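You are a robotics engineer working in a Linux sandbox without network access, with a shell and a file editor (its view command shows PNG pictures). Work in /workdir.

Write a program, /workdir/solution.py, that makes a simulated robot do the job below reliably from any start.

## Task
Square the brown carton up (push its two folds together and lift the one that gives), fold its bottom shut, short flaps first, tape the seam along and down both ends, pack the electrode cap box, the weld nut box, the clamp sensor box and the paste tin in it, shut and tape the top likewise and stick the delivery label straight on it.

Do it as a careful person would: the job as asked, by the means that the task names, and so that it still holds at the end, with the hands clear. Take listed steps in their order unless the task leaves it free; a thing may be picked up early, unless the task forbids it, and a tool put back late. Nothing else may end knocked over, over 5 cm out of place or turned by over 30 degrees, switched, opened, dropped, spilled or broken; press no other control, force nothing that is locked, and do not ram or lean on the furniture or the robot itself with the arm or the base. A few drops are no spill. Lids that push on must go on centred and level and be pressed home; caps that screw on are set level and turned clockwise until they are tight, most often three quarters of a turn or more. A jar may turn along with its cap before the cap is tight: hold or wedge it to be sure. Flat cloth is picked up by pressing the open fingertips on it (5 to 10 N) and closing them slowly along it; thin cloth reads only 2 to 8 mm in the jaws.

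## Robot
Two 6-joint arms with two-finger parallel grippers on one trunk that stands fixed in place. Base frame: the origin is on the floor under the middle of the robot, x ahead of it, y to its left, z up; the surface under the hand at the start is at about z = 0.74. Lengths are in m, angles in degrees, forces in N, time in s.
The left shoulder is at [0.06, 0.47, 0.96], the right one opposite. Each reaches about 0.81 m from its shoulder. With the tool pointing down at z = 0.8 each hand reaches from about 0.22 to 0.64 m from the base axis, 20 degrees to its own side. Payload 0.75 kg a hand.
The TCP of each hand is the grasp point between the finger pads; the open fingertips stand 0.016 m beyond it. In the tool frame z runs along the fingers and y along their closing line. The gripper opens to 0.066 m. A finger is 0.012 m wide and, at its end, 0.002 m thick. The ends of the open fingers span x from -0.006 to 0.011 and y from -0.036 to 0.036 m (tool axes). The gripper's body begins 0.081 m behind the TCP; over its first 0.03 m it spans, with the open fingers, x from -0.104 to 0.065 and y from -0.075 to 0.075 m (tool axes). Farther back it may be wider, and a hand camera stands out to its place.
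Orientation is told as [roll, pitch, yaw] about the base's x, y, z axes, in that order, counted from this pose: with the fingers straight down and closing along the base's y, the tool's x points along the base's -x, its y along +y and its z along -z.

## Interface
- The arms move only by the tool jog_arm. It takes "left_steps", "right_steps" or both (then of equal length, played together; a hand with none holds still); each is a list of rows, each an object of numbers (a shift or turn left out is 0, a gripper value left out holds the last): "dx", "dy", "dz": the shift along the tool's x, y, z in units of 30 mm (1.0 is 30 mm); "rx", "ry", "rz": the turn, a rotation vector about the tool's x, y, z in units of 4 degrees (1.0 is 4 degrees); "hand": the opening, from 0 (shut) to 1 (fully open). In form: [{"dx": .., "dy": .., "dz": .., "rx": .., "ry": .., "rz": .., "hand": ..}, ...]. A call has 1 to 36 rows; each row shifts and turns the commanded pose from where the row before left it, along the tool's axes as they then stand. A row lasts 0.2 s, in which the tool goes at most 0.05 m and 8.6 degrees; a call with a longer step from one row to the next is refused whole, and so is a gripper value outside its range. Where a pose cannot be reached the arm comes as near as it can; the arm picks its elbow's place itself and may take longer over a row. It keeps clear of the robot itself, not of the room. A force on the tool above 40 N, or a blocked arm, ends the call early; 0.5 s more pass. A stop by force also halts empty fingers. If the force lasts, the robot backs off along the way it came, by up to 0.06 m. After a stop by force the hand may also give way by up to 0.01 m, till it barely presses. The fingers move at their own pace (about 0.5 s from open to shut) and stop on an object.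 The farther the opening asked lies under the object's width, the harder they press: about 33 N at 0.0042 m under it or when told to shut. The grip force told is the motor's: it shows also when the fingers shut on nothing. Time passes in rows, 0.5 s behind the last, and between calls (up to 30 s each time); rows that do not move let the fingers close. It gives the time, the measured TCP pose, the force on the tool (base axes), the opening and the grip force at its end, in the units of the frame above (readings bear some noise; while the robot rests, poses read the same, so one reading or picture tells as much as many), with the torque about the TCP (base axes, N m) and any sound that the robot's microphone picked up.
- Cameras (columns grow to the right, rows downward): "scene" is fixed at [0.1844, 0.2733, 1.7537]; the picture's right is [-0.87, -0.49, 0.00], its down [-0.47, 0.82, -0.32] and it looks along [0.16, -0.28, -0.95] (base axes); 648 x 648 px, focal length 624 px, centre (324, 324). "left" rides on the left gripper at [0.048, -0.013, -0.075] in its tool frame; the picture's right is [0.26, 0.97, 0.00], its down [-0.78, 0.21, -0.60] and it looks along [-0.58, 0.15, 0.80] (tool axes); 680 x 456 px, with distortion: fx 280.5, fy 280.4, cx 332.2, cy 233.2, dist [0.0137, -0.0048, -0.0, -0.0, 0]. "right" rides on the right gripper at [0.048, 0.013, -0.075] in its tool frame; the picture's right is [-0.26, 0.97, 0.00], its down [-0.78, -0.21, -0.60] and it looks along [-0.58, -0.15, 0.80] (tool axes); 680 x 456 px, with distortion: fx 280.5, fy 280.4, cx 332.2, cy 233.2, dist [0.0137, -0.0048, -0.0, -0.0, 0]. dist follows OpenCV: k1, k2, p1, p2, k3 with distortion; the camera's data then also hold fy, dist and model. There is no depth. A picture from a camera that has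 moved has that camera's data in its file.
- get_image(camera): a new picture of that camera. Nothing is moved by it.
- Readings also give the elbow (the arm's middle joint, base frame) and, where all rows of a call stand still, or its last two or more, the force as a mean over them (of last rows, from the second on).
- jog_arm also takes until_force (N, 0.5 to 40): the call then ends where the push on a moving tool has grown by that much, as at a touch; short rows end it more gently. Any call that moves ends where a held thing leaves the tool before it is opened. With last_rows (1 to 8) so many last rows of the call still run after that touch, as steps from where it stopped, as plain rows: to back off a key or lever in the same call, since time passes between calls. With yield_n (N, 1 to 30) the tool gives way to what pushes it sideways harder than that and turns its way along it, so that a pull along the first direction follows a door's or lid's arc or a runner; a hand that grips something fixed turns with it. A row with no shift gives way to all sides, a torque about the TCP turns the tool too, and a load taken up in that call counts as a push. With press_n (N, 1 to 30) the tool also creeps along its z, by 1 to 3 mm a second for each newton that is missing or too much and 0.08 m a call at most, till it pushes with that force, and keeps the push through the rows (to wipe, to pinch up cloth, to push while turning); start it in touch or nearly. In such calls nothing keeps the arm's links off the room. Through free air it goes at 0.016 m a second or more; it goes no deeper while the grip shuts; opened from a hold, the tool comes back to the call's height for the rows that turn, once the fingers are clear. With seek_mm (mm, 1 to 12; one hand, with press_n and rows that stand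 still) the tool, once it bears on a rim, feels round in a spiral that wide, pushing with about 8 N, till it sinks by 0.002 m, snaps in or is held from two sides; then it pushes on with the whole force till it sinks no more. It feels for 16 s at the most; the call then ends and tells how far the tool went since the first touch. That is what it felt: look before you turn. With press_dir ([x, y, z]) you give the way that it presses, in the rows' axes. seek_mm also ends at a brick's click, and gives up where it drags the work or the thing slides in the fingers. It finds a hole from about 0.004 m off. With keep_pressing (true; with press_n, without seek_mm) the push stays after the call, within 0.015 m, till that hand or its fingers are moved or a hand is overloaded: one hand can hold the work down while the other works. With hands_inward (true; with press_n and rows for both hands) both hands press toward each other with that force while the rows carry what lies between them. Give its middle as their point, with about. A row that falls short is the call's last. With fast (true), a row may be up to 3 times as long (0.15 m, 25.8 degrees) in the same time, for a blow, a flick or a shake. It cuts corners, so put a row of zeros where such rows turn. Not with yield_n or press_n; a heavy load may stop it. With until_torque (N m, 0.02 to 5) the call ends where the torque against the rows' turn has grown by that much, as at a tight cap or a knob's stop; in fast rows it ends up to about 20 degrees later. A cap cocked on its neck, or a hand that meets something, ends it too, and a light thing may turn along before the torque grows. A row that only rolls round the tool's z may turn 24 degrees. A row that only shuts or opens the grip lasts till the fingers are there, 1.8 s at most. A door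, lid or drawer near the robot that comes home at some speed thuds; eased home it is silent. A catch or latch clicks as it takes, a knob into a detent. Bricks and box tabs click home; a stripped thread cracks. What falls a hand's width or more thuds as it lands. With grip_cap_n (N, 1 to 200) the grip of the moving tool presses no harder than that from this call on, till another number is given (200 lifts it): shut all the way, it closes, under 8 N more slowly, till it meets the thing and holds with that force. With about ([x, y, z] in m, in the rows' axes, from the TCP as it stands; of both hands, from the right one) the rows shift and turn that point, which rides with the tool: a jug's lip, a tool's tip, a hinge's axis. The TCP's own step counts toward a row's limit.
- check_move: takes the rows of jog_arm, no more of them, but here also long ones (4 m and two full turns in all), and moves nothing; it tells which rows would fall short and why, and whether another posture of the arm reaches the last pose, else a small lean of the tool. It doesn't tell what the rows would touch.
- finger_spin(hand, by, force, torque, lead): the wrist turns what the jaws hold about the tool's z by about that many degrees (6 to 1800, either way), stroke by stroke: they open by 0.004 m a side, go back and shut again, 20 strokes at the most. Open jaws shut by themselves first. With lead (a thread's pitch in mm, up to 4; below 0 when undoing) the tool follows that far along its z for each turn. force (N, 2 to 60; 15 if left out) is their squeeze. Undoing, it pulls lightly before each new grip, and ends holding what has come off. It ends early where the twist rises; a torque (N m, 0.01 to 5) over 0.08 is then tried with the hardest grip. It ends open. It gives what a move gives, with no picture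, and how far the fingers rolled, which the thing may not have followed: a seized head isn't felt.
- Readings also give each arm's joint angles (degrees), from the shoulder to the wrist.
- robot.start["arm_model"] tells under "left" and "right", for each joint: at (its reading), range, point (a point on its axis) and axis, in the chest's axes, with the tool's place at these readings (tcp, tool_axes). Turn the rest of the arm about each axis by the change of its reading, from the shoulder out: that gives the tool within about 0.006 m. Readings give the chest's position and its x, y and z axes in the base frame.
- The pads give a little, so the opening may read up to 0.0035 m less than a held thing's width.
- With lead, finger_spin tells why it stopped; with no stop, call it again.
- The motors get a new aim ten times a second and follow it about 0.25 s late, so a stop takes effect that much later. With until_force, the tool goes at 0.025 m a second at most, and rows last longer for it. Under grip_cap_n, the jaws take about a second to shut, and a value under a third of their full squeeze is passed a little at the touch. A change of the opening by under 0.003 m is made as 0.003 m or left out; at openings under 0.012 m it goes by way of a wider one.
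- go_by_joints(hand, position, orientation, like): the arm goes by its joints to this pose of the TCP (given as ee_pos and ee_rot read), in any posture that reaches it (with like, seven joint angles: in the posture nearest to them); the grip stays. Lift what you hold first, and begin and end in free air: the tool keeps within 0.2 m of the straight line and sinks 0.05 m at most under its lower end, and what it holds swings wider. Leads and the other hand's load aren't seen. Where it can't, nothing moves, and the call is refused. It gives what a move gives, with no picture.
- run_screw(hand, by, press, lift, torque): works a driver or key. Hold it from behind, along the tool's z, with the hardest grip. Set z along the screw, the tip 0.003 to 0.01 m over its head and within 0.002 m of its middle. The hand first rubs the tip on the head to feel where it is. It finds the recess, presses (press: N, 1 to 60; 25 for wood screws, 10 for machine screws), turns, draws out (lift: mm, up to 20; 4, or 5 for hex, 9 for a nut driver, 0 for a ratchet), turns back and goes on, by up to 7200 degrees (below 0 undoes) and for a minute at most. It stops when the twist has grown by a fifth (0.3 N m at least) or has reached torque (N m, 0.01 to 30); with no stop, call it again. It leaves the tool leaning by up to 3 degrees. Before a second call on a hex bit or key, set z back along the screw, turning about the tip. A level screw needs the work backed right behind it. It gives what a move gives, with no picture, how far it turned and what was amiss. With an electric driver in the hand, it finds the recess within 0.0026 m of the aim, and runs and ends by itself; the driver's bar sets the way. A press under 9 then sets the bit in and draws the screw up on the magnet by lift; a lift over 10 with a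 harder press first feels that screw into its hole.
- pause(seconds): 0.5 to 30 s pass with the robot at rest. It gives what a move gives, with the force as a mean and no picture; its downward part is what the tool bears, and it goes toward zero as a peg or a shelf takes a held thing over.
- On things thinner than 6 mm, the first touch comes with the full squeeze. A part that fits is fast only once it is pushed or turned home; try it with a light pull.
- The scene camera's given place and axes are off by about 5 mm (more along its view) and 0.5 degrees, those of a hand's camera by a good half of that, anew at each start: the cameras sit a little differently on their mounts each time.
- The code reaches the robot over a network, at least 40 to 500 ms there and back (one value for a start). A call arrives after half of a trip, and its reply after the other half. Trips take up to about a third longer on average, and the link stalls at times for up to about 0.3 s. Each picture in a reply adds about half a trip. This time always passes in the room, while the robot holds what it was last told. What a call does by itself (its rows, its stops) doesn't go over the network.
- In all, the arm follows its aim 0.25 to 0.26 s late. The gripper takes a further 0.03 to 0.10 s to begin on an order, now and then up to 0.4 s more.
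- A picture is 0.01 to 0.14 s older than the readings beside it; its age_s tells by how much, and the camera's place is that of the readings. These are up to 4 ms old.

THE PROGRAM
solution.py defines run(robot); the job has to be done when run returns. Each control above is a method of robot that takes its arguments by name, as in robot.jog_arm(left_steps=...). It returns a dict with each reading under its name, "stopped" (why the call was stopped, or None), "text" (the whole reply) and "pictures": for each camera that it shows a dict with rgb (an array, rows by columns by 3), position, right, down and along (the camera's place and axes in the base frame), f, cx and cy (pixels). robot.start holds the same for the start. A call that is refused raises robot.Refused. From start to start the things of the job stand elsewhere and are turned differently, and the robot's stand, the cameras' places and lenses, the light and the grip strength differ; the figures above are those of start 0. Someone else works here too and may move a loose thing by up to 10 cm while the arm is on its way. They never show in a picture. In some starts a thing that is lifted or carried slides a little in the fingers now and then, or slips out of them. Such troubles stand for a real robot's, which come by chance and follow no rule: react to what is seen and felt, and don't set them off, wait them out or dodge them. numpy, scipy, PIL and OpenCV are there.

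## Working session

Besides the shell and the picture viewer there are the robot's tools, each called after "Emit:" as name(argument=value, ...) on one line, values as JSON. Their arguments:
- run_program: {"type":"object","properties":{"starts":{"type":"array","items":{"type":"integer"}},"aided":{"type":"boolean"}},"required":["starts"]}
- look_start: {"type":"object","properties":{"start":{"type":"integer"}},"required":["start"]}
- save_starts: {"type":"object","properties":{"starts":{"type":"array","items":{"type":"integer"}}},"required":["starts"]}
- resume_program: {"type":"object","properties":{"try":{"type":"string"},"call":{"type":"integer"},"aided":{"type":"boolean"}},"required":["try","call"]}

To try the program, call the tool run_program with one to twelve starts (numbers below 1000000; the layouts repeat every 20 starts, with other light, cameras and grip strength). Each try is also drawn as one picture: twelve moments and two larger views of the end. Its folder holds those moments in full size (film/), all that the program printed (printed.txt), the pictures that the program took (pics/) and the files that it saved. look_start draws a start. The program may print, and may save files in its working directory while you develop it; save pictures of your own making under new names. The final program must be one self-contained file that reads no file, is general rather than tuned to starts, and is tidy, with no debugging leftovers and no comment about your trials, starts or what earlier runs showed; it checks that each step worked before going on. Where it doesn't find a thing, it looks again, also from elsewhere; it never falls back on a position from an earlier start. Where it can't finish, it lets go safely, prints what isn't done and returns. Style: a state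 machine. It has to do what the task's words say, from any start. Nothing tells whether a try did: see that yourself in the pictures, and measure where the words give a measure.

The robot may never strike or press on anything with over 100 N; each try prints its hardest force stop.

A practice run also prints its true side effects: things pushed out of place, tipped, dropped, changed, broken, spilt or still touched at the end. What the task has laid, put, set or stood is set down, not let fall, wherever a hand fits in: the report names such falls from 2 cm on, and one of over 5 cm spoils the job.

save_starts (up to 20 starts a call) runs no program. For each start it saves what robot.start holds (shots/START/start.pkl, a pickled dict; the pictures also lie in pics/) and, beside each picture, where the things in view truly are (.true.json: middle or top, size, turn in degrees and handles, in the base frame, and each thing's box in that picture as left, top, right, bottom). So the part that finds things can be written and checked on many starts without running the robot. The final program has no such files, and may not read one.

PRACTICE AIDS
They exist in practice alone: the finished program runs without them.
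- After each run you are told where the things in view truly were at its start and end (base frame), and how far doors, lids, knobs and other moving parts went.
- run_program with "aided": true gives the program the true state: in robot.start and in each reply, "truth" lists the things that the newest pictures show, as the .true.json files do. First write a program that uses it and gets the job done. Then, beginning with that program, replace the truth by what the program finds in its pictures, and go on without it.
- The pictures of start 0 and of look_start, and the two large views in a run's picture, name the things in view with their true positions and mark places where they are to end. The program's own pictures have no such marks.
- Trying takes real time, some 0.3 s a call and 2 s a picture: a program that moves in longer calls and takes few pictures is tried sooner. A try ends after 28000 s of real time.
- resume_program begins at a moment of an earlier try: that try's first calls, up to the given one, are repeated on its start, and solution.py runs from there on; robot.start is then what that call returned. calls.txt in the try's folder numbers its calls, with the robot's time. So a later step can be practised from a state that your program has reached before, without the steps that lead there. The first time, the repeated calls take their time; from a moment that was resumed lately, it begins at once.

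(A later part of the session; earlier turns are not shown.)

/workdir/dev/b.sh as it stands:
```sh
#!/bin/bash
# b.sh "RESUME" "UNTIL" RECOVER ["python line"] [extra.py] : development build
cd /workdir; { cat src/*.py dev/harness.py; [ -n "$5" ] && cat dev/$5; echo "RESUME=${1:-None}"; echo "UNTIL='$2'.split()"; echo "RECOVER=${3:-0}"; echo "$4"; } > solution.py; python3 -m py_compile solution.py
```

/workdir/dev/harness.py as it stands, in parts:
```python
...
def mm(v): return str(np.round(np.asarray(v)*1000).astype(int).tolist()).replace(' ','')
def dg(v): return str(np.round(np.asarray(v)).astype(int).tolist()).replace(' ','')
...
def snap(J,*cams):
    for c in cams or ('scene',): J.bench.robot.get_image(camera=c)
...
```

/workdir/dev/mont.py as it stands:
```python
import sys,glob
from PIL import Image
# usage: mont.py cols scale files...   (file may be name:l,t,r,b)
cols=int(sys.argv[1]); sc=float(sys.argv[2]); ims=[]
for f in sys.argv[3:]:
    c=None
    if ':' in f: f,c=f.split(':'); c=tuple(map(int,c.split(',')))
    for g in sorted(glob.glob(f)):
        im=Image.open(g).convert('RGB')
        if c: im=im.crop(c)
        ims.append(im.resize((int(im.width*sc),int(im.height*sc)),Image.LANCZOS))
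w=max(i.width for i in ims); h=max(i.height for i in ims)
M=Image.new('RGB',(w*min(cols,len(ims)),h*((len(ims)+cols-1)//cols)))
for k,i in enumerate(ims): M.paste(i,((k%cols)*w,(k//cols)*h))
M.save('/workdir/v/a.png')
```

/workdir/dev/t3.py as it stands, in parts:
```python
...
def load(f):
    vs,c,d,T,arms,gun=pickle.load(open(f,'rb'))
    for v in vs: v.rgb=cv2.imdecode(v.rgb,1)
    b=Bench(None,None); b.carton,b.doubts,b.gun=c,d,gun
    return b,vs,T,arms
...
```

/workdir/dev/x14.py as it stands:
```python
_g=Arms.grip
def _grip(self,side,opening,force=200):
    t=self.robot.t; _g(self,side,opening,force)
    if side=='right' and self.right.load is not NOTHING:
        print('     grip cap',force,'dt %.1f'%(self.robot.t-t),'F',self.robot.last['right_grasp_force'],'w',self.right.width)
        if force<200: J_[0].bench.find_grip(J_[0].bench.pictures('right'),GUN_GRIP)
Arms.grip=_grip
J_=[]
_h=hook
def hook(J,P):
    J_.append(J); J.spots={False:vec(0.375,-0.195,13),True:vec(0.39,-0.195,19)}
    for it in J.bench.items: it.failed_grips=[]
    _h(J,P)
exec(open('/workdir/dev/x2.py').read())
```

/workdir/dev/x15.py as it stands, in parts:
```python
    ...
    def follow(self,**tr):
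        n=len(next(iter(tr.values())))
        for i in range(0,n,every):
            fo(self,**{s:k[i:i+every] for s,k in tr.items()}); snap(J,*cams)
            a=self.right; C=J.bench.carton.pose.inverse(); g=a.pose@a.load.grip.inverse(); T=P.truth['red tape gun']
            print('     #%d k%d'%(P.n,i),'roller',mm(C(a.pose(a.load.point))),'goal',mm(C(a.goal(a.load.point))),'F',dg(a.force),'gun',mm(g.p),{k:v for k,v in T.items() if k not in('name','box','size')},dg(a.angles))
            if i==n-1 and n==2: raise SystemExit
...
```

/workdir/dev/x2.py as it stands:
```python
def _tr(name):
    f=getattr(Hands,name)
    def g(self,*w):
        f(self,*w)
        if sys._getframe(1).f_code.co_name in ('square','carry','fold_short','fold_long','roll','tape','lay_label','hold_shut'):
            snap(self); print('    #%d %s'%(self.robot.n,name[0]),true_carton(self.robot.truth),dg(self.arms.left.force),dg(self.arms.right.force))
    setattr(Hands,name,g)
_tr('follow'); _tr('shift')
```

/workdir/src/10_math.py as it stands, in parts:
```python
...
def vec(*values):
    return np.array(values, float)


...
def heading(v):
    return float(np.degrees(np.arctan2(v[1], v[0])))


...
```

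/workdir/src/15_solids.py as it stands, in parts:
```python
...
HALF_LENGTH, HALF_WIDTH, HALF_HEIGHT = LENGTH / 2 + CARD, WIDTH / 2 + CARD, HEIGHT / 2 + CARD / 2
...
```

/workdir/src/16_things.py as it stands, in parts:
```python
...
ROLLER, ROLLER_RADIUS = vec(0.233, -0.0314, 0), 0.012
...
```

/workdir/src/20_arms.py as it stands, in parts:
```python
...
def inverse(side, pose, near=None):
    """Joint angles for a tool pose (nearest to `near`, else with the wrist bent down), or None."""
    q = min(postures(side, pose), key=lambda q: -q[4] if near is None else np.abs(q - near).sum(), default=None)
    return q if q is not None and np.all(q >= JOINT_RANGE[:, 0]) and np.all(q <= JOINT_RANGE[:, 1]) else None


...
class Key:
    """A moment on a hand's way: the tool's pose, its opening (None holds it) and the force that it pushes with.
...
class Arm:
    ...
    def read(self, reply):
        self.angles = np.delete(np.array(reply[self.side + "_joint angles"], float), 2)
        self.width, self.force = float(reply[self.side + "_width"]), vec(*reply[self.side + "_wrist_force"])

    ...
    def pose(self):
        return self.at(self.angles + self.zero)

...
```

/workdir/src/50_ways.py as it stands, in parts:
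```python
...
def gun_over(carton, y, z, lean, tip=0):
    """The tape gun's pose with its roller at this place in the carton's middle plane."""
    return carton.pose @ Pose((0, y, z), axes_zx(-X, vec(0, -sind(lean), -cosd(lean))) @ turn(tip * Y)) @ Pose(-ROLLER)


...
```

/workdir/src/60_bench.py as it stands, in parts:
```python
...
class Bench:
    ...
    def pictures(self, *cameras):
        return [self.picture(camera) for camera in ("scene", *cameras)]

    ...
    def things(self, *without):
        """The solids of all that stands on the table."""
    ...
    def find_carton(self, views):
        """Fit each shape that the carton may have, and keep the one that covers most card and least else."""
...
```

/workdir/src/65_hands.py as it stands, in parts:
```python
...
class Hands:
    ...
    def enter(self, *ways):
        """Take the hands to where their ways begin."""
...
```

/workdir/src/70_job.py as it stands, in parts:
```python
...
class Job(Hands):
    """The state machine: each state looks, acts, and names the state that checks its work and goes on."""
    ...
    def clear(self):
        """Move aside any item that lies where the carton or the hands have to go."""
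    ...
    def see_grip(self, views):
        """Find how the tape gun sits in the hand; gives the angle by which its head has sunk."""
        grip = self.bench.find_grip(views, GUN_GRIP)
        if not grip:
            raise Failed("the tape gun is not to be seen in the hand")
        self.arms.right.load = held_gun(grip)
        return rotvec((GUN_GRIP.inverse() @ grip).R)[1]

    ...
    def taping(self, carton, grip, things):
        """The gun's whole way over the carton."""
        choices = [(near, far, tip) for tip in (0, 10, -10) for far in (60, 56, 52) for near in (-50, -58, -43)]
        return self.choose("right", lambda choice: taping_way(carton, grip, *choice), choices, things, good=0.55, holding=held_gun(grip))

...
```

Emit:
resume_program(try="102_start13", call=210, aided=true)

```text
start 13: the program ran to its end; ended at 560 s after 88 calls; force stops 0; side effects: spares back bottom is still touched; spares front bottom is still touched; picture: runs/108_start13/film.png
truly, at the start (base frame, m): electrode cap box middle [0.307, 0.05, 0.754], turned 8.0 degrees; brown carton inside top [0.27, -0.136, 0.828], turned -74.0 degrees; weld nut box middle [0.282, 0.168, 0.759], turned 39.0 degrees; clamp sensor box middle [0.429, 0.094, 0.757], turned -162.0 degrees; paste tin middle [0.392, 0.299, 0.758], turned 145.0 degrees; delivery label middle [0.56, 0.185, 0.815], turned -104.0 degrees; brown carton left wall middle [0.303, -0.09, 0.749], turned to 2.0 degrees (shut 90.0, open 0.0); brown carton left top flap middle [0.39, -0.065, 0.749], turned to 0.0 degrees (shut 90.0, open 0.0); brown carton front top flap middle [0.403, -0.098, 0.742], turned to 0.0 degrees (shut 90.0, open 0.0); brown carton left bottom flap middle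 [0.217, -0.115, 0.749], turned to 0.0 degrees (shut 90.0, open 0.0); brown carton front bottom flap middle [0.223, -0.149, 0.742], turned to 0.0 degrees (shut 90.0, open 0.0); brown carton back wall middle [0.36, -0.287, 0.752], turned to 178.0 degrees (shut 90.0, open 0.0); brown carton back top flap middle [0.45, -0.261, 0.752], turned to 0.0 degrees (shut 90.0, open 0.0); brown carton back bottom flap middle [0.27, -0.313, 0.752], turned to 0.0 degrees (shut 90.0, open 0.0); label feeder middle [0.585, 0.179, 0.777], turned -104.0 degrees
truly, at the end (base frame, m): brown carton middle [0.278, -0.222, 0.876], turned -76.0 degrees; electrode cap box middle [0.282, 0.242, 0.754], turned 0.0 degrees; brown carton inside top [0.363, -0.201, 0.921], turned -76.0 degrees; weld nut box middle [0.359, 0.162, 0.759], turned 0.0 degrees; clamp sensor box middle [0.429, 0.094, 0.757], turned -162.0 degrees; paste tin middle [0.392, 0.299, 0.758], turned 145.0 degrees; delivery label middle [0.56, 0.185, 0.815], turned -104.0 degrees; brown carton left bottom flap middle [0.343, -0.128, 0.923], turned to 90.0 degrees (shut 90.0, open 0.0); brown carton left wall middle [0.334, -0.086, 0.876], turned to 88.0 degrees (shut 90.0, open 0.0); brown carton front bottom flap middle [0.32, -0.212, 0.927], turned to 90.3 degrees (shut 90.0, open 0.0); brown carton back bottom flap middle [0.406, -0.196, 0.927], turned to 90.3 degrees (shut 90.0, open 0.0); brown carton right wall middle [0.393, -0.322, 0.876], turned to 88.0 degrees (shut 90.0, open 0.0); brown carton back wall middle [0.448, -0.186, 0.876], turned to 92.0 degrees (shut 90.0, open 0.0); brown carton left top flap middle [0.334, -0.086, 0.786], turned to 0.0 degrees (shut 90.0, open 0.0); brown carton right bottom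 flap middle [0.384, -0.28, 0.923], turned to 90.0 degrees (shut 90.0, open 0.0); brown carton front top flap middle [0.276, -0.223, 0.783], turned to -2.9 degrees (shut 90.0, open 0.0)
truly, parts that move: brown carton left wall turns from 90 (shut) to 0 (open) degrees: 2 at the start, 2 to 88 on the way, 88 at the end; brown carton left top flap turns from 90 (shut) to 0 (open) degrees: 0 at the start, 0 to 0 on the way, 0 at the end; brown carton front top flap turns from 90 (shut) to 0 (open) degrees: 0 at the start, -2.9 to 0 on the way, -2.9 at the end; brown carton left bottom flap turns from 90 (shut) to 0 (open) degrees: 0 at the start, 0 to 90 on the way, 90 at the end; brown carton front bottom flap turns from 90 (shut) to 0 (open) degrees: 0 at the start, 0 to 90.3 on the way, 90.3 at the end; brown carton back wall turns from 90 (shut) to 0 (open) degrees: 178 at the start, 92 to 178 on the way, 92 at the end; brown carton back top flap turns from 90 (shut) to 0 (open) degrees: 0 at the start, 0 to 2.3 on the way, 2.3 at the end; brown carton back bottom flap turns from 90 (shut) to 0 (open) degrees: 0 at the start, 0 to 90.3 on the way, 90.3 at the end
```

```bash
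cd /workdir; sed -n '/== tape/,$p' runs/108_start13/log.txt | cut -c1-200; P=runs/108_start13/pics; f=$(ls $P/*right.png | tail -1); python dev/mont.py 1 1.0 $f
```

```text
#244 t486 cpu2 pic18 == tape
   #244 enter r 0.7 (-50,60,0)
   #248 t491 carton ok (363,-202,14.8) sp86 [90,87,90,90] | (363,-204,14.0) z876 sp88.0 b[90,90,90,90] t[-3,0,2,0]
   #248 t491 grip ok [-6,-1,0] [ 0.1  5.2 -0.7]
lane 0.0 -50 7
   #250 roller [-1,-167,5] goal [0,-166,7] sent [2,-167,12] F [2,-1,2] ang 38.8 98.0 92 0.0217 27.0 [-0.23, 0.27, 0.03]
   #252 roller [-2,-138,-5] goal [0,-136,-2] sent [1,-136,1] F [2,-2,2] ang 39.2 97.0 92 0.0217 27.1 [-0.28, 0.28, 0.04]
   #254 roller [-3,-133,-10] goal [0,-136,-2] sent [-7,-115,1] F [2,-7,1] ang 35.4 99.0 93 0.022 26.9 [-0.58, 0.0, 0.06]
   #256 roller [-7,-129,4] goal [0,-136,16] sent [-4,-118,24] F [0,-5,-16] ang 32.8 100.0 92 0.0222 27.2 [-0.55, -0.41, -0.12]
   #258 roller [-7,-129,21] goal [0,-136,33] sent [-3,-118,42] F [2,-2,-15] ang 32.3 100.0 92 0.0224 26.8 [-0.57, -0.43, -0.11]
   #260 roller [-6,-128,39] goal [0,-136,51] sent [-3,-118,60] F [2,-4,-15] ang 31.9 99.0 93 0.0224 27.2 [-0.55, -0.4, -0.13]
   #262 roller [-3,-175,49] goal [0,-176,52] sent [3,-178,60] F [-6,5,-1] ang 34.9 98.0 93 0.0224 26.9 [-0.22, 0.21, -0.2]
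lane 0.055 -72 9
   #264 roller [54,-167,4] goal [55,-166,8] sent [59,-168,16] F [-7,2,2] ang 56.0 105.0 89 0.0224 26.6 [-0.39, 0.24, 0.05]
   #266 roller [55,-138,-6] goal [55,-136,-2] sent [56,-136,3] F [3,-2,2] ang 55.6 105.0 89 0.0224 27.1 [-0.32, 0.29, 0.06]
   #268 roller [55,-137,-9] goal [55,-136,-2] sent [44,-106,1] F [4,-9,-4] ang 55.5 105.0 89 0.0224 27.2 [-0.32, -0.44, -0.36]
   #270 roller [50,-133,0] goal [55,-136,15] sent [44,-105,25] F [8,-10,-17] ang 50.8 105.0 90 0.023 27.0 [-0.59, -0.51, -0.28]
   #272 roller [50,-129,16] goal [55,-136,33] sent [44,-106,42] F [8,-10,-16] ang 47.0 106.0 90 0.0238 26.8 [-0.69, -0.49, -0.06]
   #274 roller [50,-129,33] goal [55,-136,51] sent [44,-106,60] F [9,-9,-15] ang 46.7 106.0 90 0.0239 26.8 [-0.7, -0.54, -0.14]
   #276 roller [54,-175,47] goal [55,-176,52] sent [57,-179,60] F [-7,4,0] ang 50.3 105.0 90 0.0239 26.6 [-0.17, -0.19, -0.07]
lane -0.055 -60 12
   #278 roller [-55,-166,4] goal [-55,-166,7] sent [-54,-166,13] F [7,-5,-13] ang 40.8 105.0 90 0.0234 26.8 [-0.23, 0.23, -0.2]
   #280 roller [-55,-138,-6] goal [-55,-136,-3] sent [-54,-135,1] F [2,-3,1] ang 40.7 105.0 90 0.0234 27.2 [-0.28, 0.27, 0.04]
   #282 roller [-62,-124,-11] goal [-55,-136,-3] sent [-69,-106,2] F [3,-8,2] ang 39.8 107.0 90 0.0234 26.8 [-0.7, 0.13, 0.04]
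   #284 roller [-65,-121,2] goal [-55,-136,16] sent [-69,-107,20] F [5,-7,-14] ang 36.8 109.0 90 0.0238 27.1 [-0.64, -0.52, -0.09]
   #286 roller [-66,-120,20] goal [-55,-136,33] sent [-66,-110,39] F [0,-5,-15] ang 36.2 109.0 90 0.0239 27.2 [-0.57, -0.46, -0.07]
   #288 roller [-66,-120,37] goal [-55,-136,51] sent [-65,-111,57] F [0,-5,-15] ang 36.0 109.0 90 0.0239 27.3 [-0.56, -0.43, 0.02]
   #290 roller [-56,-175,48] goal [-55,-176,52] sent [-53,-179,58] F [-4,7,-1] ang 40.9 105.0 90 0.0232 26.9 [-0.26, 0.12, -0.22]
   #290 enter r 1.0 (P[50,0,5][0,0,180],0)
     grip cap 200 dt 1.9 F 0.0 w 0.0458
end #298 t559 cpu3
```

```bash
cd /workdir; ls runs/102_start4 | grep -v pkl; ls runs/102_start13 | grep -v pkl; sed -n '/== tape/,$p' runs/102_start13/log.txt | cut -c1-160 | head -50; ls dev; git -C /workdir log --oneline 2>/dev/null | head -3
```

```text
calls.txt
film
film.png
log.txt
pics
printed.txt
solution.py
calls.txt
film
film.png
log.txt
pics
printed.txt
solution.py
#219 t452 cpu20 pic85 == tape
   #219 enter r 0.9 (-50,60)
   #225 t464 carton ok (362,-202,14.8) sp86 [89,86,89,90] | (362,-204,13.9) z876 sp88.0 b[90,90,90,90] t[-3,0,2,0]
   #225 t464 grip ok [-7,-2,3] [-0.1 43.1  0.2]
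   FAILED #225 the tape gun has slid in the hand ['tape']
tape: the tape gun has slid in the hand
#225 t464 cpu21 pic88 == recover
   #229 enter r 1.0 (P[50,0,5][0,0,180],0)
#235 t490 cpu21 pic88 == fetch_gun
   #238 t494 gun ok (342,-659,-1.0) [[0.334, -0.661, 0.769]]
   #238 enter r 1.0 (P[50,0,5][0,0,180],0)
   #241 t497 gun ok (341,-659,-0.9) [[0.334, -0.661, 0.769]]
#244 t506 cpu21 pic92 == tape
   #244 enter r 0.9 (-50,60)
   #250 t517 carton ok (363,-202,14.7) sp86 [90,87,89,90] | (363,-204,14.3) z876 sp88.0 b[90,90,90,90] t[-3,0,2,0]
   #250 t517 grip ok [-6,-1,4] [-0.3 43.6  0.4]
   FAILED #250 the tape gun has slid in the hand ['tape']
tape: the tape gun has slid in the hand
#250 t517 cpu22 pic95 == recover
   #254 enter r 1.0 (P[50,0,5][0,0,180],0)
#260 t544 cpu22 pic95 == fetch_gun
   #263 t547 gun ok (342,-659,-0.9) [[0.334, -0.661, 0.769]]
   #263 enter r 1.0 (P[50,0,5][0,0,180],0)
   #266 t550 gun ok (341,-659,-0.8) [[0.334, -0.661, 0.769]]
#269 t559 cpu23 pic99 == tape
   #269 enter r 0.9 (-50,60)
   #275 t570 carton ok (363,-202,14.7) sp87 [89,89,89,90] | (363,-205,13.8) z876 sp88.1 b[90,90,90,90] t[-3,0,2,0]
   #275 t570 grip ok [-7,-1,4] [-0.3 43.5  0.3]
   FAILED #275 the tape gun has slid in the hand ['tape']
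tape: the tape gun has slid in the hand
#275 t570 cpu23 pic102 == recover
   #279 enter r 1.0 (P[50,0,5][0,0,180],0)
#285 t597 cpu23 pic102 == fetch_gun
   #288 t600 gun ok (342,-658,-1.0) [[0.334, -0.66, 0.769]]
   #288 enter r 1.0 (P[50,0,5][0,0,180],0)
   #291 t604 gun ok (340,-658,-1.0) [[0.334, -0.66, 0.769]]
#294 t612 cpu24 pic106 == tape
   #294 enter r 0.9 (-50,60)
   #300 t623 carton ok (363,-202,14.7) sp87 [89,86,89,90] | (364,-205,14.0) z876 sp88.1 b[90,90,90,90] t[-3,0,2,0]
   #300 t623 grip ok [-8,-1,4] [-0.1 44.2  0.3]
   FAILED #300 the tape gun has slid in the hand ['tape']
tape: the tape gun has slid in the hand
#300 t623 cpu24 pic109 == give_up
   #304 enter r 1.0 (P[50,0,5][0,0,180],0)
   #313 t655 gun ok (343,-658,-0.9) [[0.335, -0.66, 0.769]]
   #316 t657 gun ok (343,-658,-1.0) [[0.335, -0.66, 0.769]]
   #316 enter r 1.0 (P[50,0,5][0,0,180],0)
   #319 t661 gun ok (342,-658,-1.0) [[0.335, -0.66, 0.769]]
   #322 enter r 1.0 (P[50,0,5][0,0,180],0)
   #329 t683 gun ok (313,-574,16.5) [[0.306, -0.578, 0.769]]
b.sh
cal1.py
cal2.py
col.py
core.py
crop.py
design.py
det1.py
det2.py
det3.py
det4.py
det5.py
det6.py
det7.py
dr.sh
dry.py
drylabel.py
e1.py
e10.py
e11.py
e12.py
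e13.py
e14.py
e15.py
e16.py
e17.py
e18.py
e19.py
e2.py
e20.py
e21.py
e22.py
e23.py
e24.py
e25.py
e26.py
e27.py
e28.py
e29.py
e2b.py
e3.py
e4.py
e5.py
e6.py
e7.py
e8.py
e9.py
ed.py
fit.py
fit2.py
fit3.py
fric.py
g1.py
g2.py
harness.py
hooks.py
lay.py
lay0.pkl
lay1.pkl
lay10.pkl
lay11.pkl
lay12.pkl
lay13.pkl
lay14.pkl
lay15.pkl
lay16.pkl
lay17.pkl
lay18.pkl
lay19.pkl
lay2.pkl
lay2.py
lay3.pkl
lay4.pkl
lay5.pkl
lay6.pkl
lay7.pkl
lay8.pkl
lay9.pkl
laydraw.py
laydraw2.py
lg.sh
lib.py
mk.sh
mk2.sh
mont.py
off.py
ov.py
pt.py
pv.py
sfm.py
sp.py
spot.py
spot2.py
spot3.py
spot4.py
stiff.py
t1.py
t2.py
t3.py
top.py
two.sh
vis.py
x1.py
x10.py
x11.py
x12.py
x13.py
x14.py
x15.py
x16.py
x2.py
x3.py
x4.py
x5.py
x6.py
x7.py
x8.py
x9.py
```

View /workdir/v/a.png

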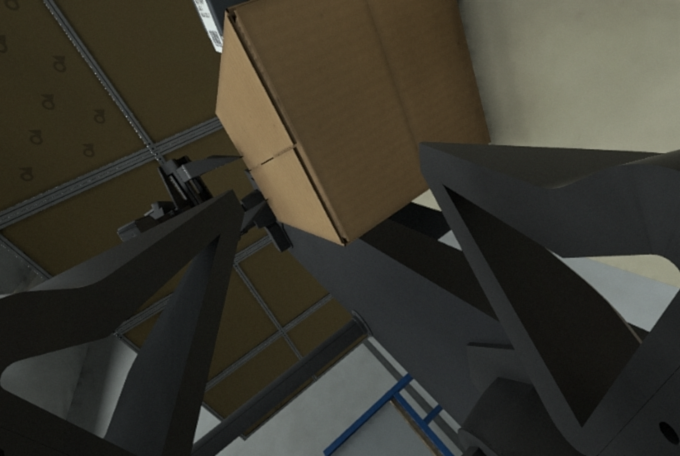

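```bash
cd /workdir; sed -n '/^def taping_way/,/^def [a-z_]*(/p' runs/102_start4/solution.py | head -30; grep -n "GUN_GRIP, GUN_GRIP_REV\|^ROLLER" runs/102_start4/solution.py; python dev/mont.py 2 0.95 runs/106_start13/pics/283_left.png runs/106_start13/pics/272_right.png runs/106_start13/pics/282_scene.png:380,20,648,288 runs/106_start13/pics/254_right.png 2>&1 | tail -1; ls runs/106_start13/pics | grep png | head -20 | tr '\n' ' '
```

```text
def taping_way(carton, grip, near, far):
    """The tape gun's way: up the right end; along the seam to the middle; on till it touches the left end; down that; away.

    `grip` is the tool's pose in the gun's axes, `near` and `far` are the gun's leans at the two ends. Going down, the
    roller is apt to dig in, so it bears lightly, and is eased off and pressed on again after each short stretch.
    """
    def key(y, z, lean, push=(0, 0), pace=0.008):
        gun = Pose(R=axes_zx(-X, vec(0, -sind(lean), -cosd(lean))))
        return Key(carton.pose @ Pose((0, y, z)) @ gun @ Pose(-ROLLER) @ grip, None, carton.pose.R @ vec(0, *push), pace)

    end, top = HALF_LENGTH + ROLLER_RADIUS, HALF_HEIGHT + ROLLER_RADIUS
    stations = HALF_HEIGHT - vec(0.016, 0.029, 0.042, 0.055)
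    low = stations[-1]
    rising = [key(-end - 0.03, low + 0.01, near), key(-end, low, near, pace=0.006), key(-end, low, near, (7, 0)),
              key(-end, top, near, (7, 3), 0.005), key(-end + 0.004, top + 0.01, near + 10, (4, 3), 0.004),
              key(-HALF_LENGTH + 0.01, top + 0.01, -15, (3, 0), 0.004)]
    along = [key(-HALF_LENGTH + 0.014, top, -5, (2, -9), 0.004), key(0, top, -5, (1, -9))]
    corner = [(HALF_LENGTH + 0.02 * cosd(angle), HALF_HEIGHT + 0.02 * sind(angle)) for angle in (75, 45, 15)]
    onward = [key(HALF_LENGTH - 0.008, top, -5, (1, -9))]
    onward += [key(y, z, lean, pace=0.004) for (y, z), lean in zip(corner, np.linspace(-5, far, 5)[1:4])]
    onward += [key(end + 0.01, stations[0], far, pace=0.005), key(end, stations[0], far, (-7, 0), 0.004)]
    down = []
    for above, below in zip(stations, stations[1:]):
        down += [key(end, above, far, (-2, 0)), key(end, below, far, (-3, 0), 0.004), key(end + 0.005, below, far, pace=0.004),
                 key(end, below, far, (-7, 0), 0.003)]
    away = [key(end + 0.005, low, far), key(end + 0.035, low + 0.01, 45), key(end + 0.06, low + 0.05, 25),
            key(end + 0.06, top + 0.1, 0, pace=0.012)]
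    return [rising, along, onward, down, away]


333:ROLLER, ROLLER_RADIUS = vec(0.233, -0.0314, 0), 0.012
334:GUN_GRIP, GUN_GRIP_REVERSED = (Pose((0.05, 0, 0.005), turn(yaw * Z) @ DOWN) for yaw in (180, 0))
1972:                             lambda: [self.gun_way(bench.gun, 0.046, (GUN_GRIP, GUN_GRIP_REVERSED))])
1982:        grip = min((GUN_GRIP, GUN_GRIP_REVERSED), key=lambda grip: grip.gap(arms.right.load.grip)[1])
247_right.png 250_scene.png 251_right.png 253_scene.png 254_right.png 262_scene.png 263_right.png 265_scene.png 266_right.png 268_scene.png 269_right.png 271_scene.png 272_right.png 273_scene.png 274_right.png 276_scene.png 277_right.png 278_scene.png 279_right.png 282_scene.png 
```

```bash
cd /workdir; ls runs/108_start13/pics | grep png | tail -26 | tr '\n' ' '; echo; ls runs/102_start4/pics | grep png | awk -F_ '$1>205 && $1<245' | tr '\n' ' '; grep -n "== tape" runs/102_start4/log.txt
```

```text
280_right.png 283_scene.png 284_left.png 285_right.png 287_scene.png 289_scene.png 291_scene.png 293_scene.png 295_scene.png 297_scene.png 299_scene.png 301_scene.png 303_scene.png 305_scene.png 307_scene.png 309_scene.png 311_scene.png 313_scene.png 315_scene.png 317_scene.png 319_scene.png 321_scene.png 323_scene.png 325_scene.png 327_scene.png 335_right.png 
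206_right.png 213_scene.png 214_left.png 215_right.png 218_scene.png 220_scene.png 222_scene.png 225_scene.png 227_scene.png 229_scene.png 231_scene.png 233_scene.png 71:#186 t397 cpu22 pic75 == tape
167:#469 t969 cpu39 pic165 == tape
```

```bash
cd /workdir; P=runs/108_start13/pics; Q=runs/102_start4/pics; python dev/mont.py 3 2.4 $P/283_scene.png:420,60,600,240 $P/301_scene.png:420,60,600,240 $P/305_scene.png:420,60,600,240 $P/311_scene.png:420,60,600,240 $Q/213_scene.png:420,60,600,240 $Q/218_scene.png:380,80,560,260
```

```text
(no output)
```

View /workdir/v/a.png

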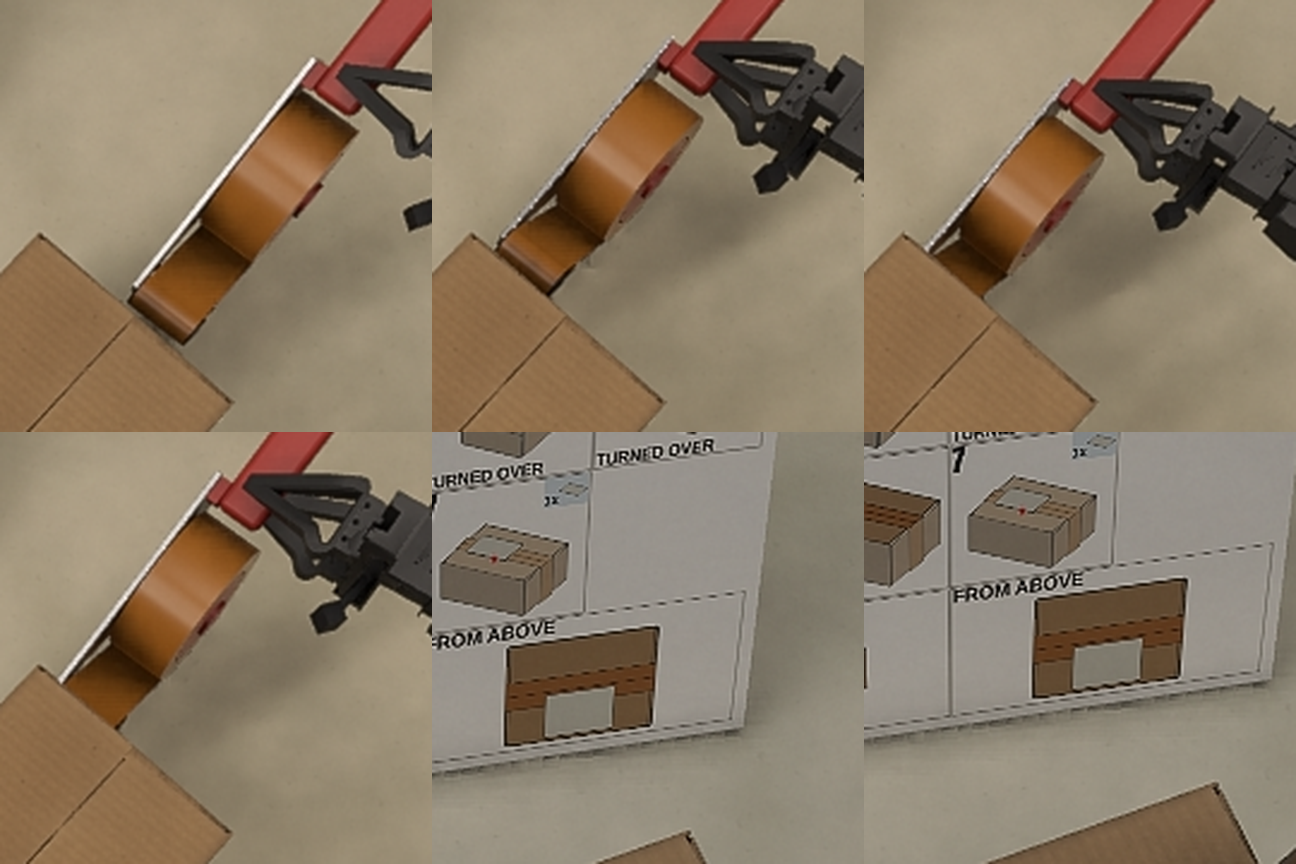

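```bash
cd /workdir; sed -i 's/for x,lean,push,tip in .*/for x,lean,push,tip in ((0.0,-58,7,0),(0.0,-65,8,0),(0,-72,9,0),(0,-50,12,0)):/' dev/x16.py; dev/b.sh "('102_start13',210)" "turn_over" 0 "" x16.py
```

```text
(no output)
```

Emit:
resume_program(try="102_start13", call=210, aided=true)

```text
start 13: the program ran to its end; ended at 570 s after 102 calls; force stops 0; side effects: spares back bottom is still touched; spares front bottom is still touched; picture: runs/109_start13/film.png
truly, at the start (base frame, m): electrode cap box middle [0.307, 0.05, 0.754], turned 8.0 degrees; brown carton inside top [0.27, -0.136, 0.828], turned -74.0 degrees; weld nut box middle [0.282, 0.168, 0.759], turned 39.0 degrees; clamp sensor box middle [0.429, 0.094, 0.757], turned -162.0 degrees; paste tin middle [0.392, 0.299, 0.758], turned 145.0 degrees; delivery label middle [0.56, 0.185, 0.815], turned -104.0 degrees; brown carton left wall middle [0.303, -0.09, 0.749], turned to 2.0 degrees (shut 90.0, open 0.0); brown carton left top flap middle [0.39, -0.065, 0.749], turned to 0.0 degrees (shut 90.0, open 0.0); brown carton front top flap middle [0.403, -0.098, 0.742], turned to 0.0 degrees (shut 90.0, open 0.0); brown carton left bottom flap middle [0.217, -0.115, 0.749], turned to 0.0 degrees (shut 90.0, open 0.0); brown carton front bottom flap middle [0.223, -0.149, 0.742], turned to 0.0 degrees (shut 90.0, open 0.0); brown carton back wall middle [0.36, -0.287, 0.752], turned to 178.0 degrees (shut 90.0, open 0.0); brown carton back top flap middle [0.45, -0.261, 0.752], turned to 0.0 degrees (shut 90.0, open 0.0); brown carton back bottom flap middle [0.27, -0.313, 0.752], turned to 0.0 degrees (shut 90.0, open 0.0); label feeder middle [0.585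, 0.179, 0.777], turned -104.0 degrees
truly, at the end (base frame, m): brown carton middle [0.278, -0.222, 0.876], turned -76.0 degrees; electrode cap box middle [0.282, 0.242, 0.754], turned 0.0 degrees; brown carton inside top [0.362, -0.201, 0.921], turned -76.0 degrees; weld nut box middle [0.359, 0.162, 0.759], turned 0.0 degrees; clamp sensor box middle [0.429, 0.094, 0.757], turned -162.0 degrees; paste tin middle [0.392, 0.299, 0.758], turned 145.0 degrees; delivery label middle [0.56, 0.185, 0.815], turned -104.0 degrees; brown carton left bottom flap middle [0.343, -0.128, 0.923], turned to 90.0 degrees (shut 90.0, open 0.0); brown carton left wall middle [0.334, -0.086, 0.876], turned to 88.1 degrees (shut 90.0, open 0.0); brown carton front bottom flap middle [0.32, -0.212, 0.927], turned to 90.3 degrees (shut 90.0, open 0.0); brown carton back bottom flap middle [0.406, -0.196, 0.927], turned to 90.3 degrees (shut 90.0, open 0.0); brown carton right wall middle [0.393, -0.322, 0.876], turned to 88.1 degrees (shut 90.0, open 0.0); brown carton back wall middle [0.448, -0.186, 0.876], turned to 91.9 degrees (shut 90.0, open 0.0); brown carton left top flap middle [0.334, -0.086, 0.786], turned to 0.0 degrees (shut 90.0, open 0.0); brown carton right bottom flap middle [0.383, -0.28, 0.923], turned to 90.0 degrees (shut 90.0, open 0.0); brown carton front top flap middle [0.276, -0.223, 0.783], turned to -2.8 degrees (shut 90.0, open 0.0)
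truly, parts that move: brown carton left wall turns from 90 (shut) to 0 (open) degrees: 2 at the start, 2 to 88.1 on the way, 88.1 at the end; brown carton left top flap turns from 90 (shut) to 0 (open) degrees: 0 at the start, 0 to 0 on the way, 0 at the end; brown carton front top flap turns from 90 (shut) to 0 (open) degrees: 0 at the start, -2.8 to 0 on the way, -2.8 at the end; brown carton left bottom flap turns from 90 (shut) to 0 (open) degrees: 0 at the start, 0 to 90 on the way, 90 at the end; brown carton front bottom flap turns from 90 (shut) to 0 (open) degrees: 0 at the start, 0 to 90.3 on the way, 90.3 at the end; brown carton back wall turns from 90 (shut) to 0 (open) degrees: 178 at the start, 91.9 to 178 on the way, 91.9 at the end; brown carton back top flap turns from 90 (shut) to 0 (open) degrees: 0 at the start, 0 to 2.3 on the way, 2.3 at the end; brown carton back bottom flap turns from 90 (shut) to 0 (open) degrees: 0 at the start, 0 to 90.3 on the way, 90.3 at the end
```

```bash
cd /workdir; sed -n '/== tape/,$p' runs/109_start13/log.txt | cut -c1-160; P=runs/109_start13/pics; f=$(ls $P/*right.png | tail -1); python dev/mont.py 1 1.0 $f
```

```text
#244 t485 cpu2 pic18 == tape
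   #244 enter r 0.9 (-50,60,0)
   #248 t490 carton ok (363,-202,14.7) sp87 [90,86,90,90] | (363,-204,14.0) z876 sp88.0 b[90,90,90,90] t[-3,0,2,0]
   #248 t490 grip ok [-7,-1,0] [ 0.4  3.9 -0.9]
lane 0.0 -58 7
   #250 roller [-1,-167,3] goal [0,-166,7] sent [3,-169,14] F [-5,5,0] ang 46.6 105.0 89 0.0217 27.1 [-0.23, 0.1, -0.17]
   #252 roller [-1,-138,-6] goal [0,-136,-2] sent [1,-136,2] F [1,-1,3] ang 46.0 105.0 89 0.0217 26.1 [-0.32, 0.26, 0.08]
   #254 roller [-4,-134,-10] goal [0,-136,-3] sent [-7,-116,1] F [3,-5,-3] ang 44.4 106.0 89 0.0219 26.8 [-0.49, -0.22, -0.21]
   #256 roller [-7,-131,2] goal [0,-136,15] sent [-6,-117,23] F [3,-7,-16] ang 40.3 107.0 89 0.0222 26.8 [-0.55, -0.51, -0.08]
   NOTE #257 t500 heard: rip
   #258 roller [-7,-130,21] goal [0,-136,34] sent [-4,-119,42] F [0,-6,-14] ang 39.9 107.0 89 0.0222 27.2 [-0.57, -0.37, 0.19]
   NOTE #259 t501 heard: rip
   #260 roller [-7,-129,37] goal [0,-136,52] sent [-4,-119,60] F [1,-4,-16] ang 39.9 107.0 89 0.0224 27.0 [-0.57, -0.46, -0.06]
   #262 roller [-3,-176,47] goal [0,-176,52] sent [3,-178,59] F [-4,3,-4] ang 42.3 106.0 89 0.0224 26.6 [-0.17, -0.07, -0.02]
lane 0.0 -65 8
   #264 roller [-2,-168,3] goal [0,-166,7] sent [1,-166,12] F [2,-2,1] ang 48.6 105.0 89 0.0224 26.9 [-0.33, 0.24, 0.08]
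   #266 roller [0,-138,-6] goal [0,-136,-3] sent [1,-136,2] F [2,-2,1] ang 48.6 105.0 89 0.0224 26.8 [-0.34, 0.24, 0.07]
   #268 roller [-4,-131,-10] goal [0,-136,-2] sent [-9,-113,1] F [5,-7,-5] ang 48.0 106.0 89 0.0224 26.1 [-0.34, -0.4, -0.21]
   #270 roller [-6,-130,0] goal [0,-136,15] sent [-10,-113,22] F [7,-9,-16] ang 45.9 107.0 89 0.0226 26.4 [-0.6, -0.5, -0.11]
   NOTE #271 t513 heard: rip
   #272 roller [-7,-130,19] goal [0,-136,34] sent [-9,-113,40] F [3,-7,-15] ang 44.7 107.0 89 0.0228 26.8 [-0.6, -0.49, -0.13]
   NOTE #273 t515 heard: rip
   #274 roller [-6,-129,38] goal [0,-136,51] sent [-6,-116,59] F [0,-4,-15] ang 44.6 107.0 89 0.023 27.0 [-0.57, -0.42, -0.02]
   #276 roller [-3,-175,47] goal [0,-176,53] sent [2,-179,59] F [-6,5,1] ang 47.0 105.0 89 0.023 27.0 [-0.28, 0.15, -0.25]
lane 0 -72 9
   #278 roller [-3,-165,5] goal [0,-166,7] sent [3,-168,12] F [-5,3,3] ang 54.8 105.0 89 0.023 26.6 [-0.33, 0.22, 0.09]
   #280 roller [0,-137,-6] goal [0,-136,-3] sent [1,-136,2] F [2,-4,2] ang 53.9 105.0 89 0.023 26.9 [-0.35, 0.26, 0.05]
   #282 roller [-1,-133,-10] goal [0,-136,-2] sent [-11,-110,1] F [4,-7,2] ang 52.6 106.0 89 0.023 27.2 [-0.53, 0.18, -0.33]
   #284 roller [-5,-129,-1] goal [0,-136,16] sent [-12,-110,22] F [6,-8,-17] ang 48.5 106.0 89 0.0234 26.5 [-0.65, -0.51, -0.22]
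   #286 roller [-6,-128,17] goal [0,-136,34] sent [-11,-110,39] F [8,-9,-14] ang 47.1 107.0 89 0.0238 26.9 [-0.69, -0.53, -0.16]
   NOTE #287 t529 heard: rip
   #288 roller [-6,-127,35] goal [0,-136,51] sent [-11,-110,57] F [6,-9,-15] ang 47.7 107.0 89 0.0238 27.2 [-0.65, -0.53, -0.13]
   #290 roller [-1,-174,47] goal [0,-176,53] sent [2,-179,58] F [-6,6,-2] ang 50.0 105.0 89 0.0238 27.0 [-0.09, -0.32, -0.03]
lane 0 -50 12
   #292 roller [0,-166,5] goal [0,-166,8] sent [3,-167,15] F [7,-6,-12] ang 33.8 105.0 89 0.0226 27.2 [-0.1, -0.22, 0.22]
   #294 roller [0,-136,-5] goal [0,-136,-2] sent [3,-136,6] F [5,-3,-5] ang 33.3 105.0 89 0.0226 26.8 [-0.29, 0.29, 0.05]
   #296 roller [-7,-123,-11] goal [0,-136,-3] sent [-11,-103,5] F [6,-7,-7] ang 28.6 108.0 90 0.0234 26.2 [-0.5, -0.45, -0.09]
   #298 roller [-10,-119,1] goal [0,-136,16] sent [-8,-105,24] F [1,-5,-16] ang 26.9 110.0 89 0.0238 26.9 [-0.59, -0.45, 0.04]
   #300 roller [-11,-118,19] goal [0,-136,34] sent [-8,-106,43] F [1,-6,-16] ang 25.9 111.0 89 0.0239 27.2 [-0.61, -0.46, 0.03]
   #302 roller [-11,-118,38] goal [0,-136,51] sent [-7,-106,62] F [2,-5,-15] ang 26.7 111.0 89 0.0239 26.7 [-0.62, -0.44, 0.07]
   #304 roller [-2,-174,48] goal [0,-176,52] sent [3,-178,60] F [-6,5,-2] ang 33.9 106.0 89 0.0226 26.7 [-0.12, -0.03, -0.16]
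   #304 enter r 1.0 (P[50,0,5][0,0,180],0)
   NOTE #305 t551 heard: snap
     grip cap 200 dt 1.9 F 0.1 w 0.0458
end #312 t570 cpu4
```

View /workdir/v/a.png

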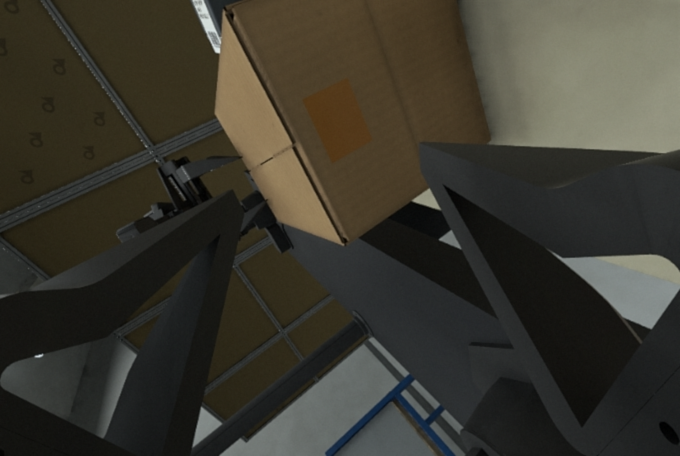

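```bash
cd /workdir; cat > dev/x16.py <<'E'
exec(open('/workdir/dev/x14.py').read())
def tape(self):
    arms,bench=self.arms,self.bench; P=self.robot
    way=self.taping(bench.carton, arms.right.load.grip, bench.things("carton")); self.enter(way)
    views = bench.pictures("left", "right"); bench.find_carton(views); self.see_grip(views)
    carton=bench.carton; a=arms.right; C=carton.pose.inverse()
    end, top = HALF_LENGTH + ROLLER_RADIUS, HALF_HEIGHT + ROLLER_RADIUS; low=HALF_HEIGHT-0.05
    for x,lean,push,tip in LANES:
        def go(y,z,p=0,pace=0.005,show=0):
            arms.follow(right=[Key((gun_over(carton,y,z,lean,tip)+x*carton.pose.R[:,0])@a.load.grip,None,carton.pose.R@vec(0,p,0),pace)])
            if show:
                snap(self); T=P.truth['red tape gun']; d=np.array(T['centre'])-T['handles'][0]
                print('lane',(x,lean,push,tip),dict(arms.sounds),'roller',mm(C(a.pose(a.load.point))),'F',dg(a.force),'lean %.1f'%(9.8+heading((-d[2],np.hypot(*d[:2])))),T['yaw'],T['tilt'],a.width)
        try:
            go(-end-0.03,low+0.01,0,0.01); self.see_grip(bench.pictures('right')); arms.sounds.clear(); go(-end,low); go(-end,low,push); go(-end,HALF_HEIGHT-0.002,push,show=1)
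            go(-end-0.03,HALF_HEIGHT); go(-end-0.1,HALF_HEIGHT+0.06,0,0.012); print('     ',dict(arms.sounds))
        except Failed as e: print(x,lean,e)
    raise SystemExit
Job.tape=tape
LANES=[(0.008,-50,7,2.5),(0.008,-43,7,2.5),(0,-50,4,0),(0,-43,7,0),(0,-58,7,-4),(0,-58,3,0),(0.008,-58,7,8),(0,-58,7,0),(0.008,-50,7,0),(0.008,-43,7,6),(0.008,-36,5,3),(0.02,-58,7,0),(-0.012,-58,7,0),(0,-50,7,0)]
E
dev/b.sh "('102_start13',210)" "turn_over" 0 "" x16.py
```

```text
(no output)
```

Emit:
resume_program(try="102_start13", call=210, aided=true)

```text
start 13: the program ran to its end; ended at 694 s after 164 calls; force stops 0; side effects: spares back bottom is still touched; spares front bottom is still touched; spares gun is still touched; picture: runs/110_start13/film.png
truly, at the start (base frame, m): electrode cap box middle [0.307, 0.05, 0.754], turned 8.0 degrees; brown carton inside top [0.27, -0.136, 0.828], turned -74.0 degrees; weld nut box middle [0.282, 0.168, 0.759], turned 39.0 degrees; clamp sensor box middle [0.429, 0.094, 0.757], turned -162.0 degrees; paste tin middle [0.392, 0.299, 0.758], turned 145.0 degrees; delivery label middle [0.56, 0.185, 0.815], turned -104.0 degrees; brown carton left wall middle [0.303, -0.09, 0.749], turned to 2.0 degrees (shut 90.0, open 0.0); brown carton left top flap middle [0.39, -0.065, 0.749], turned to 0.0 degrees (shut 90.0, open 0.0); brown carton front top flap middle [0.403, -0.098, 0.742], turned to 0.0 degrees (shut 90.0, open 0.0); brown carton left bottom flap middle [0.217, -0.115, 0.749], turned to 0.0 degrees (shut 90.0, open 0.0); brown carton front bottom flap middle [0.223, -0.149, 0.742], turned to 0.0 degrees (shut 90.0, open 0.0); brown carton back wall middle [0.36, -0.287, 0.752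], turned to 178.0 degrees (shut 90.0, open 0.0); brown carton back top flap middle [0.45, -0.261, 0.752], turned to 0.0 degrees (shut 90.0, open 0.0); brown carton back bottom flap middle [0.27, -0.313, 0.752], turned to 0.0 degrees (shut 90.0, open 0.0); label feeder middle [0.585, 0.179, 0.777], turned -104.0 degrees
truly, at the end (base frame, m): brown carton middle [0.279, -0.223, 0.876], turned -76.0 degrees; electrode cap box middle [0.282, 0.242, 0.754], turned 0.0 degrees; brown carton inside top [0.363, -0.202, 0.921], turned -76.0 degrees; weld nut box middle [0.359, 0.162, 0.759], turned 0.0 degrees; clamp sensor box middle [0.429, 0.094, 0.757], turned -162.0 degrees; paste tin middle [0.392, 0.299, 0.758], turned 145.0 degrees; delivery label middle [0.56, 0.185, 0.815], turned -104.0 degrees; brown carton left bottom flap middle [0.344, -0.128, 0.923], turned to 90.0 degrees (shut 90.0, open 0.0); brown carton left wall middle [0.335, -0.086, 0.876], turned to 88.1 degrees (shut 90.0, open 0.0); red tape gun middle [0.458, -0.572, 1.035], turned 105.0 degrees; brown carton front bottom flap middle [0.321, -0.212, 0.927], turned to 90.3 degrees (shut 90.0, open 0.0); brown carton back bottom flap middle [0.407, -0.196, 0.927], turned to 90.3 degrees (shut 90.0, open 0.0); brown carton back wall middle [0.449, -0.186, 0.876], turned to 91.9 degrees (shut 90.0, open 0.0); brown carton left top flap middle [0.335, -0.086, 0.786], turned to 0.0 degrees (shut 90.0, open 0.0); brown carton right bottom flap middle [0.384, -0.28, 0.923], turned to 90.0 degrees (shut 90.0, open 0.0); brown carton front top flap middle [0.277, -0.223, 0.783], turned to -2.7 degrees (shut 90.0, open 0.0)
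truly, parts that move: brown carton left wall turns from 90 (shut) to 0 (open) degrees: 2 at the start, 2 to 88.1 on the way, 88.1 at the end; brown carton left top flap turns from 90 (shut) to 0 (open) degrees: 0 at the start, 0 to 0 on the way, 0 at the end; brown carton front top flap turns from 90 (shut) to 0 (open) degrees: 0 at the start, -2.7 to 0 on the way, -2.7 at the end; brown carton left bottom flap turns from 90 (shut) to 0 (open) degrees: 0 at the start, 0 to 90 on the way, 90 at the end; brown carton front bottom flap turns from 90 (shut) to 0 (open) degrees: 0 at the start, 0 to 90.3 on the way, 90.3 at the end; brown carton back wall turns from 90 (shut) to 0 (open) degrees: 178 at the start, 91.9 to 178 on the way, 91.9 at the end; brown carton back top flap turns from 90 (shut) to 0 (open) degrees: 0 at the start, 0 to 2.3 on the way, 2.3 at the end; brown carton back bottom flap turns from 90 (shut) to 0 (open) degrees: 0 at the start, 0 to 90.3 on the way, 90.3 at the end
```

```bash
cd /workdir; sed -n '/== tape/,$p' runs/110_start13/log.txt | grep -v "NOTE\|grip ok" | cut -c1-160
```

```text
#244 t485 cpu2 pic18 == tape
   #244 enter r 0.9 (-50,60,0)
   #248 t490 carton ok (362,-202,14.8) sp87 [90,86,90,90] | (363,-204,14.0) z876 sp88.0 b[90,90,90,90] t[-3,0,2,0]
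lane (0.008, -50, 7, 2.5) {} roller [2,-130,38] F [1,-6,-16] lean 43.0 103.0 91 0.0222
      {}
lane (0.008, -43, 7, 2.5) {} roller [1,-130,37] F [1,-3,-14] lean 37.2 103.0 90 0.0222
      {}
lane (0, -50, 4, 0) {} roller [-5,-133,40] F [2,-2,-14] lean 46.0 106.0 89 0.0219
      {}
lane (0, -43, 7, 0) {} roller [-5,-131,40] F [2,-4,-14] lean 37.9 106.0 89 0.0222
      {}
lane (0, -58, 7, -4) {'rip': 1} roller [-5,-132,38] F [4,-7,-14] lean 51.1 113.0 87 0.0224
      {'rip': 1, 'snap': 1}
lane (0, -58, 3, 0) {} roller [-3,-133,43] F [0,-1,-14] lean 54.3 106.0 89 0.0224
      {}
lane (0.008, -58, 7, 8) {'rip': 1} roller [2,-129,36] F [-1,-4,-16] lean 50.7 97.0 94 0.023
      {'rip': 1, 'snap': 1}
lane (0, -58, 7, 0) {'rip': 1} roller [-6,-131,36] F [0,-6,-15] lean 52.1 106.0 89 0.023
      {'rip': 1, 'snap': 1}
lane (0.008, -50, 7, 0) {'rip': 1} roller [3,-132,37] F [2,-5,-14] lean 44.2 107.0 89 0.023
      {'rip': 1, 'snap': 1}
lane (0.008, -43, 7, 6) {} roller [3,-131,37] F [2,-4,-14] lean 38.2 99.0 93 0.0222
      {}
lane (0.008, -36, 5, 3) {} roller [4,-134,39] F [2,-3,-13] lean 31.7 101.0 92 0.0219
      {}
lane (0.02, -58, 7, 0) {} roller [15,-131,38] F [1,-5,-15] lean 49.4 107.0 89 0.0226
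      {}
lane (-0.012, -58, 7, 0) {} roller [-16,-132,37] F [0,-6,-15] lean 51.9 107.0 88 0.0228
      {}
lane (0, -50, 7, 0) {} roller [-4,-132,38] F [0,-6,-14] lean 43.7 107.0 89 0.023
      {}
end #374 t693 cpu8
```

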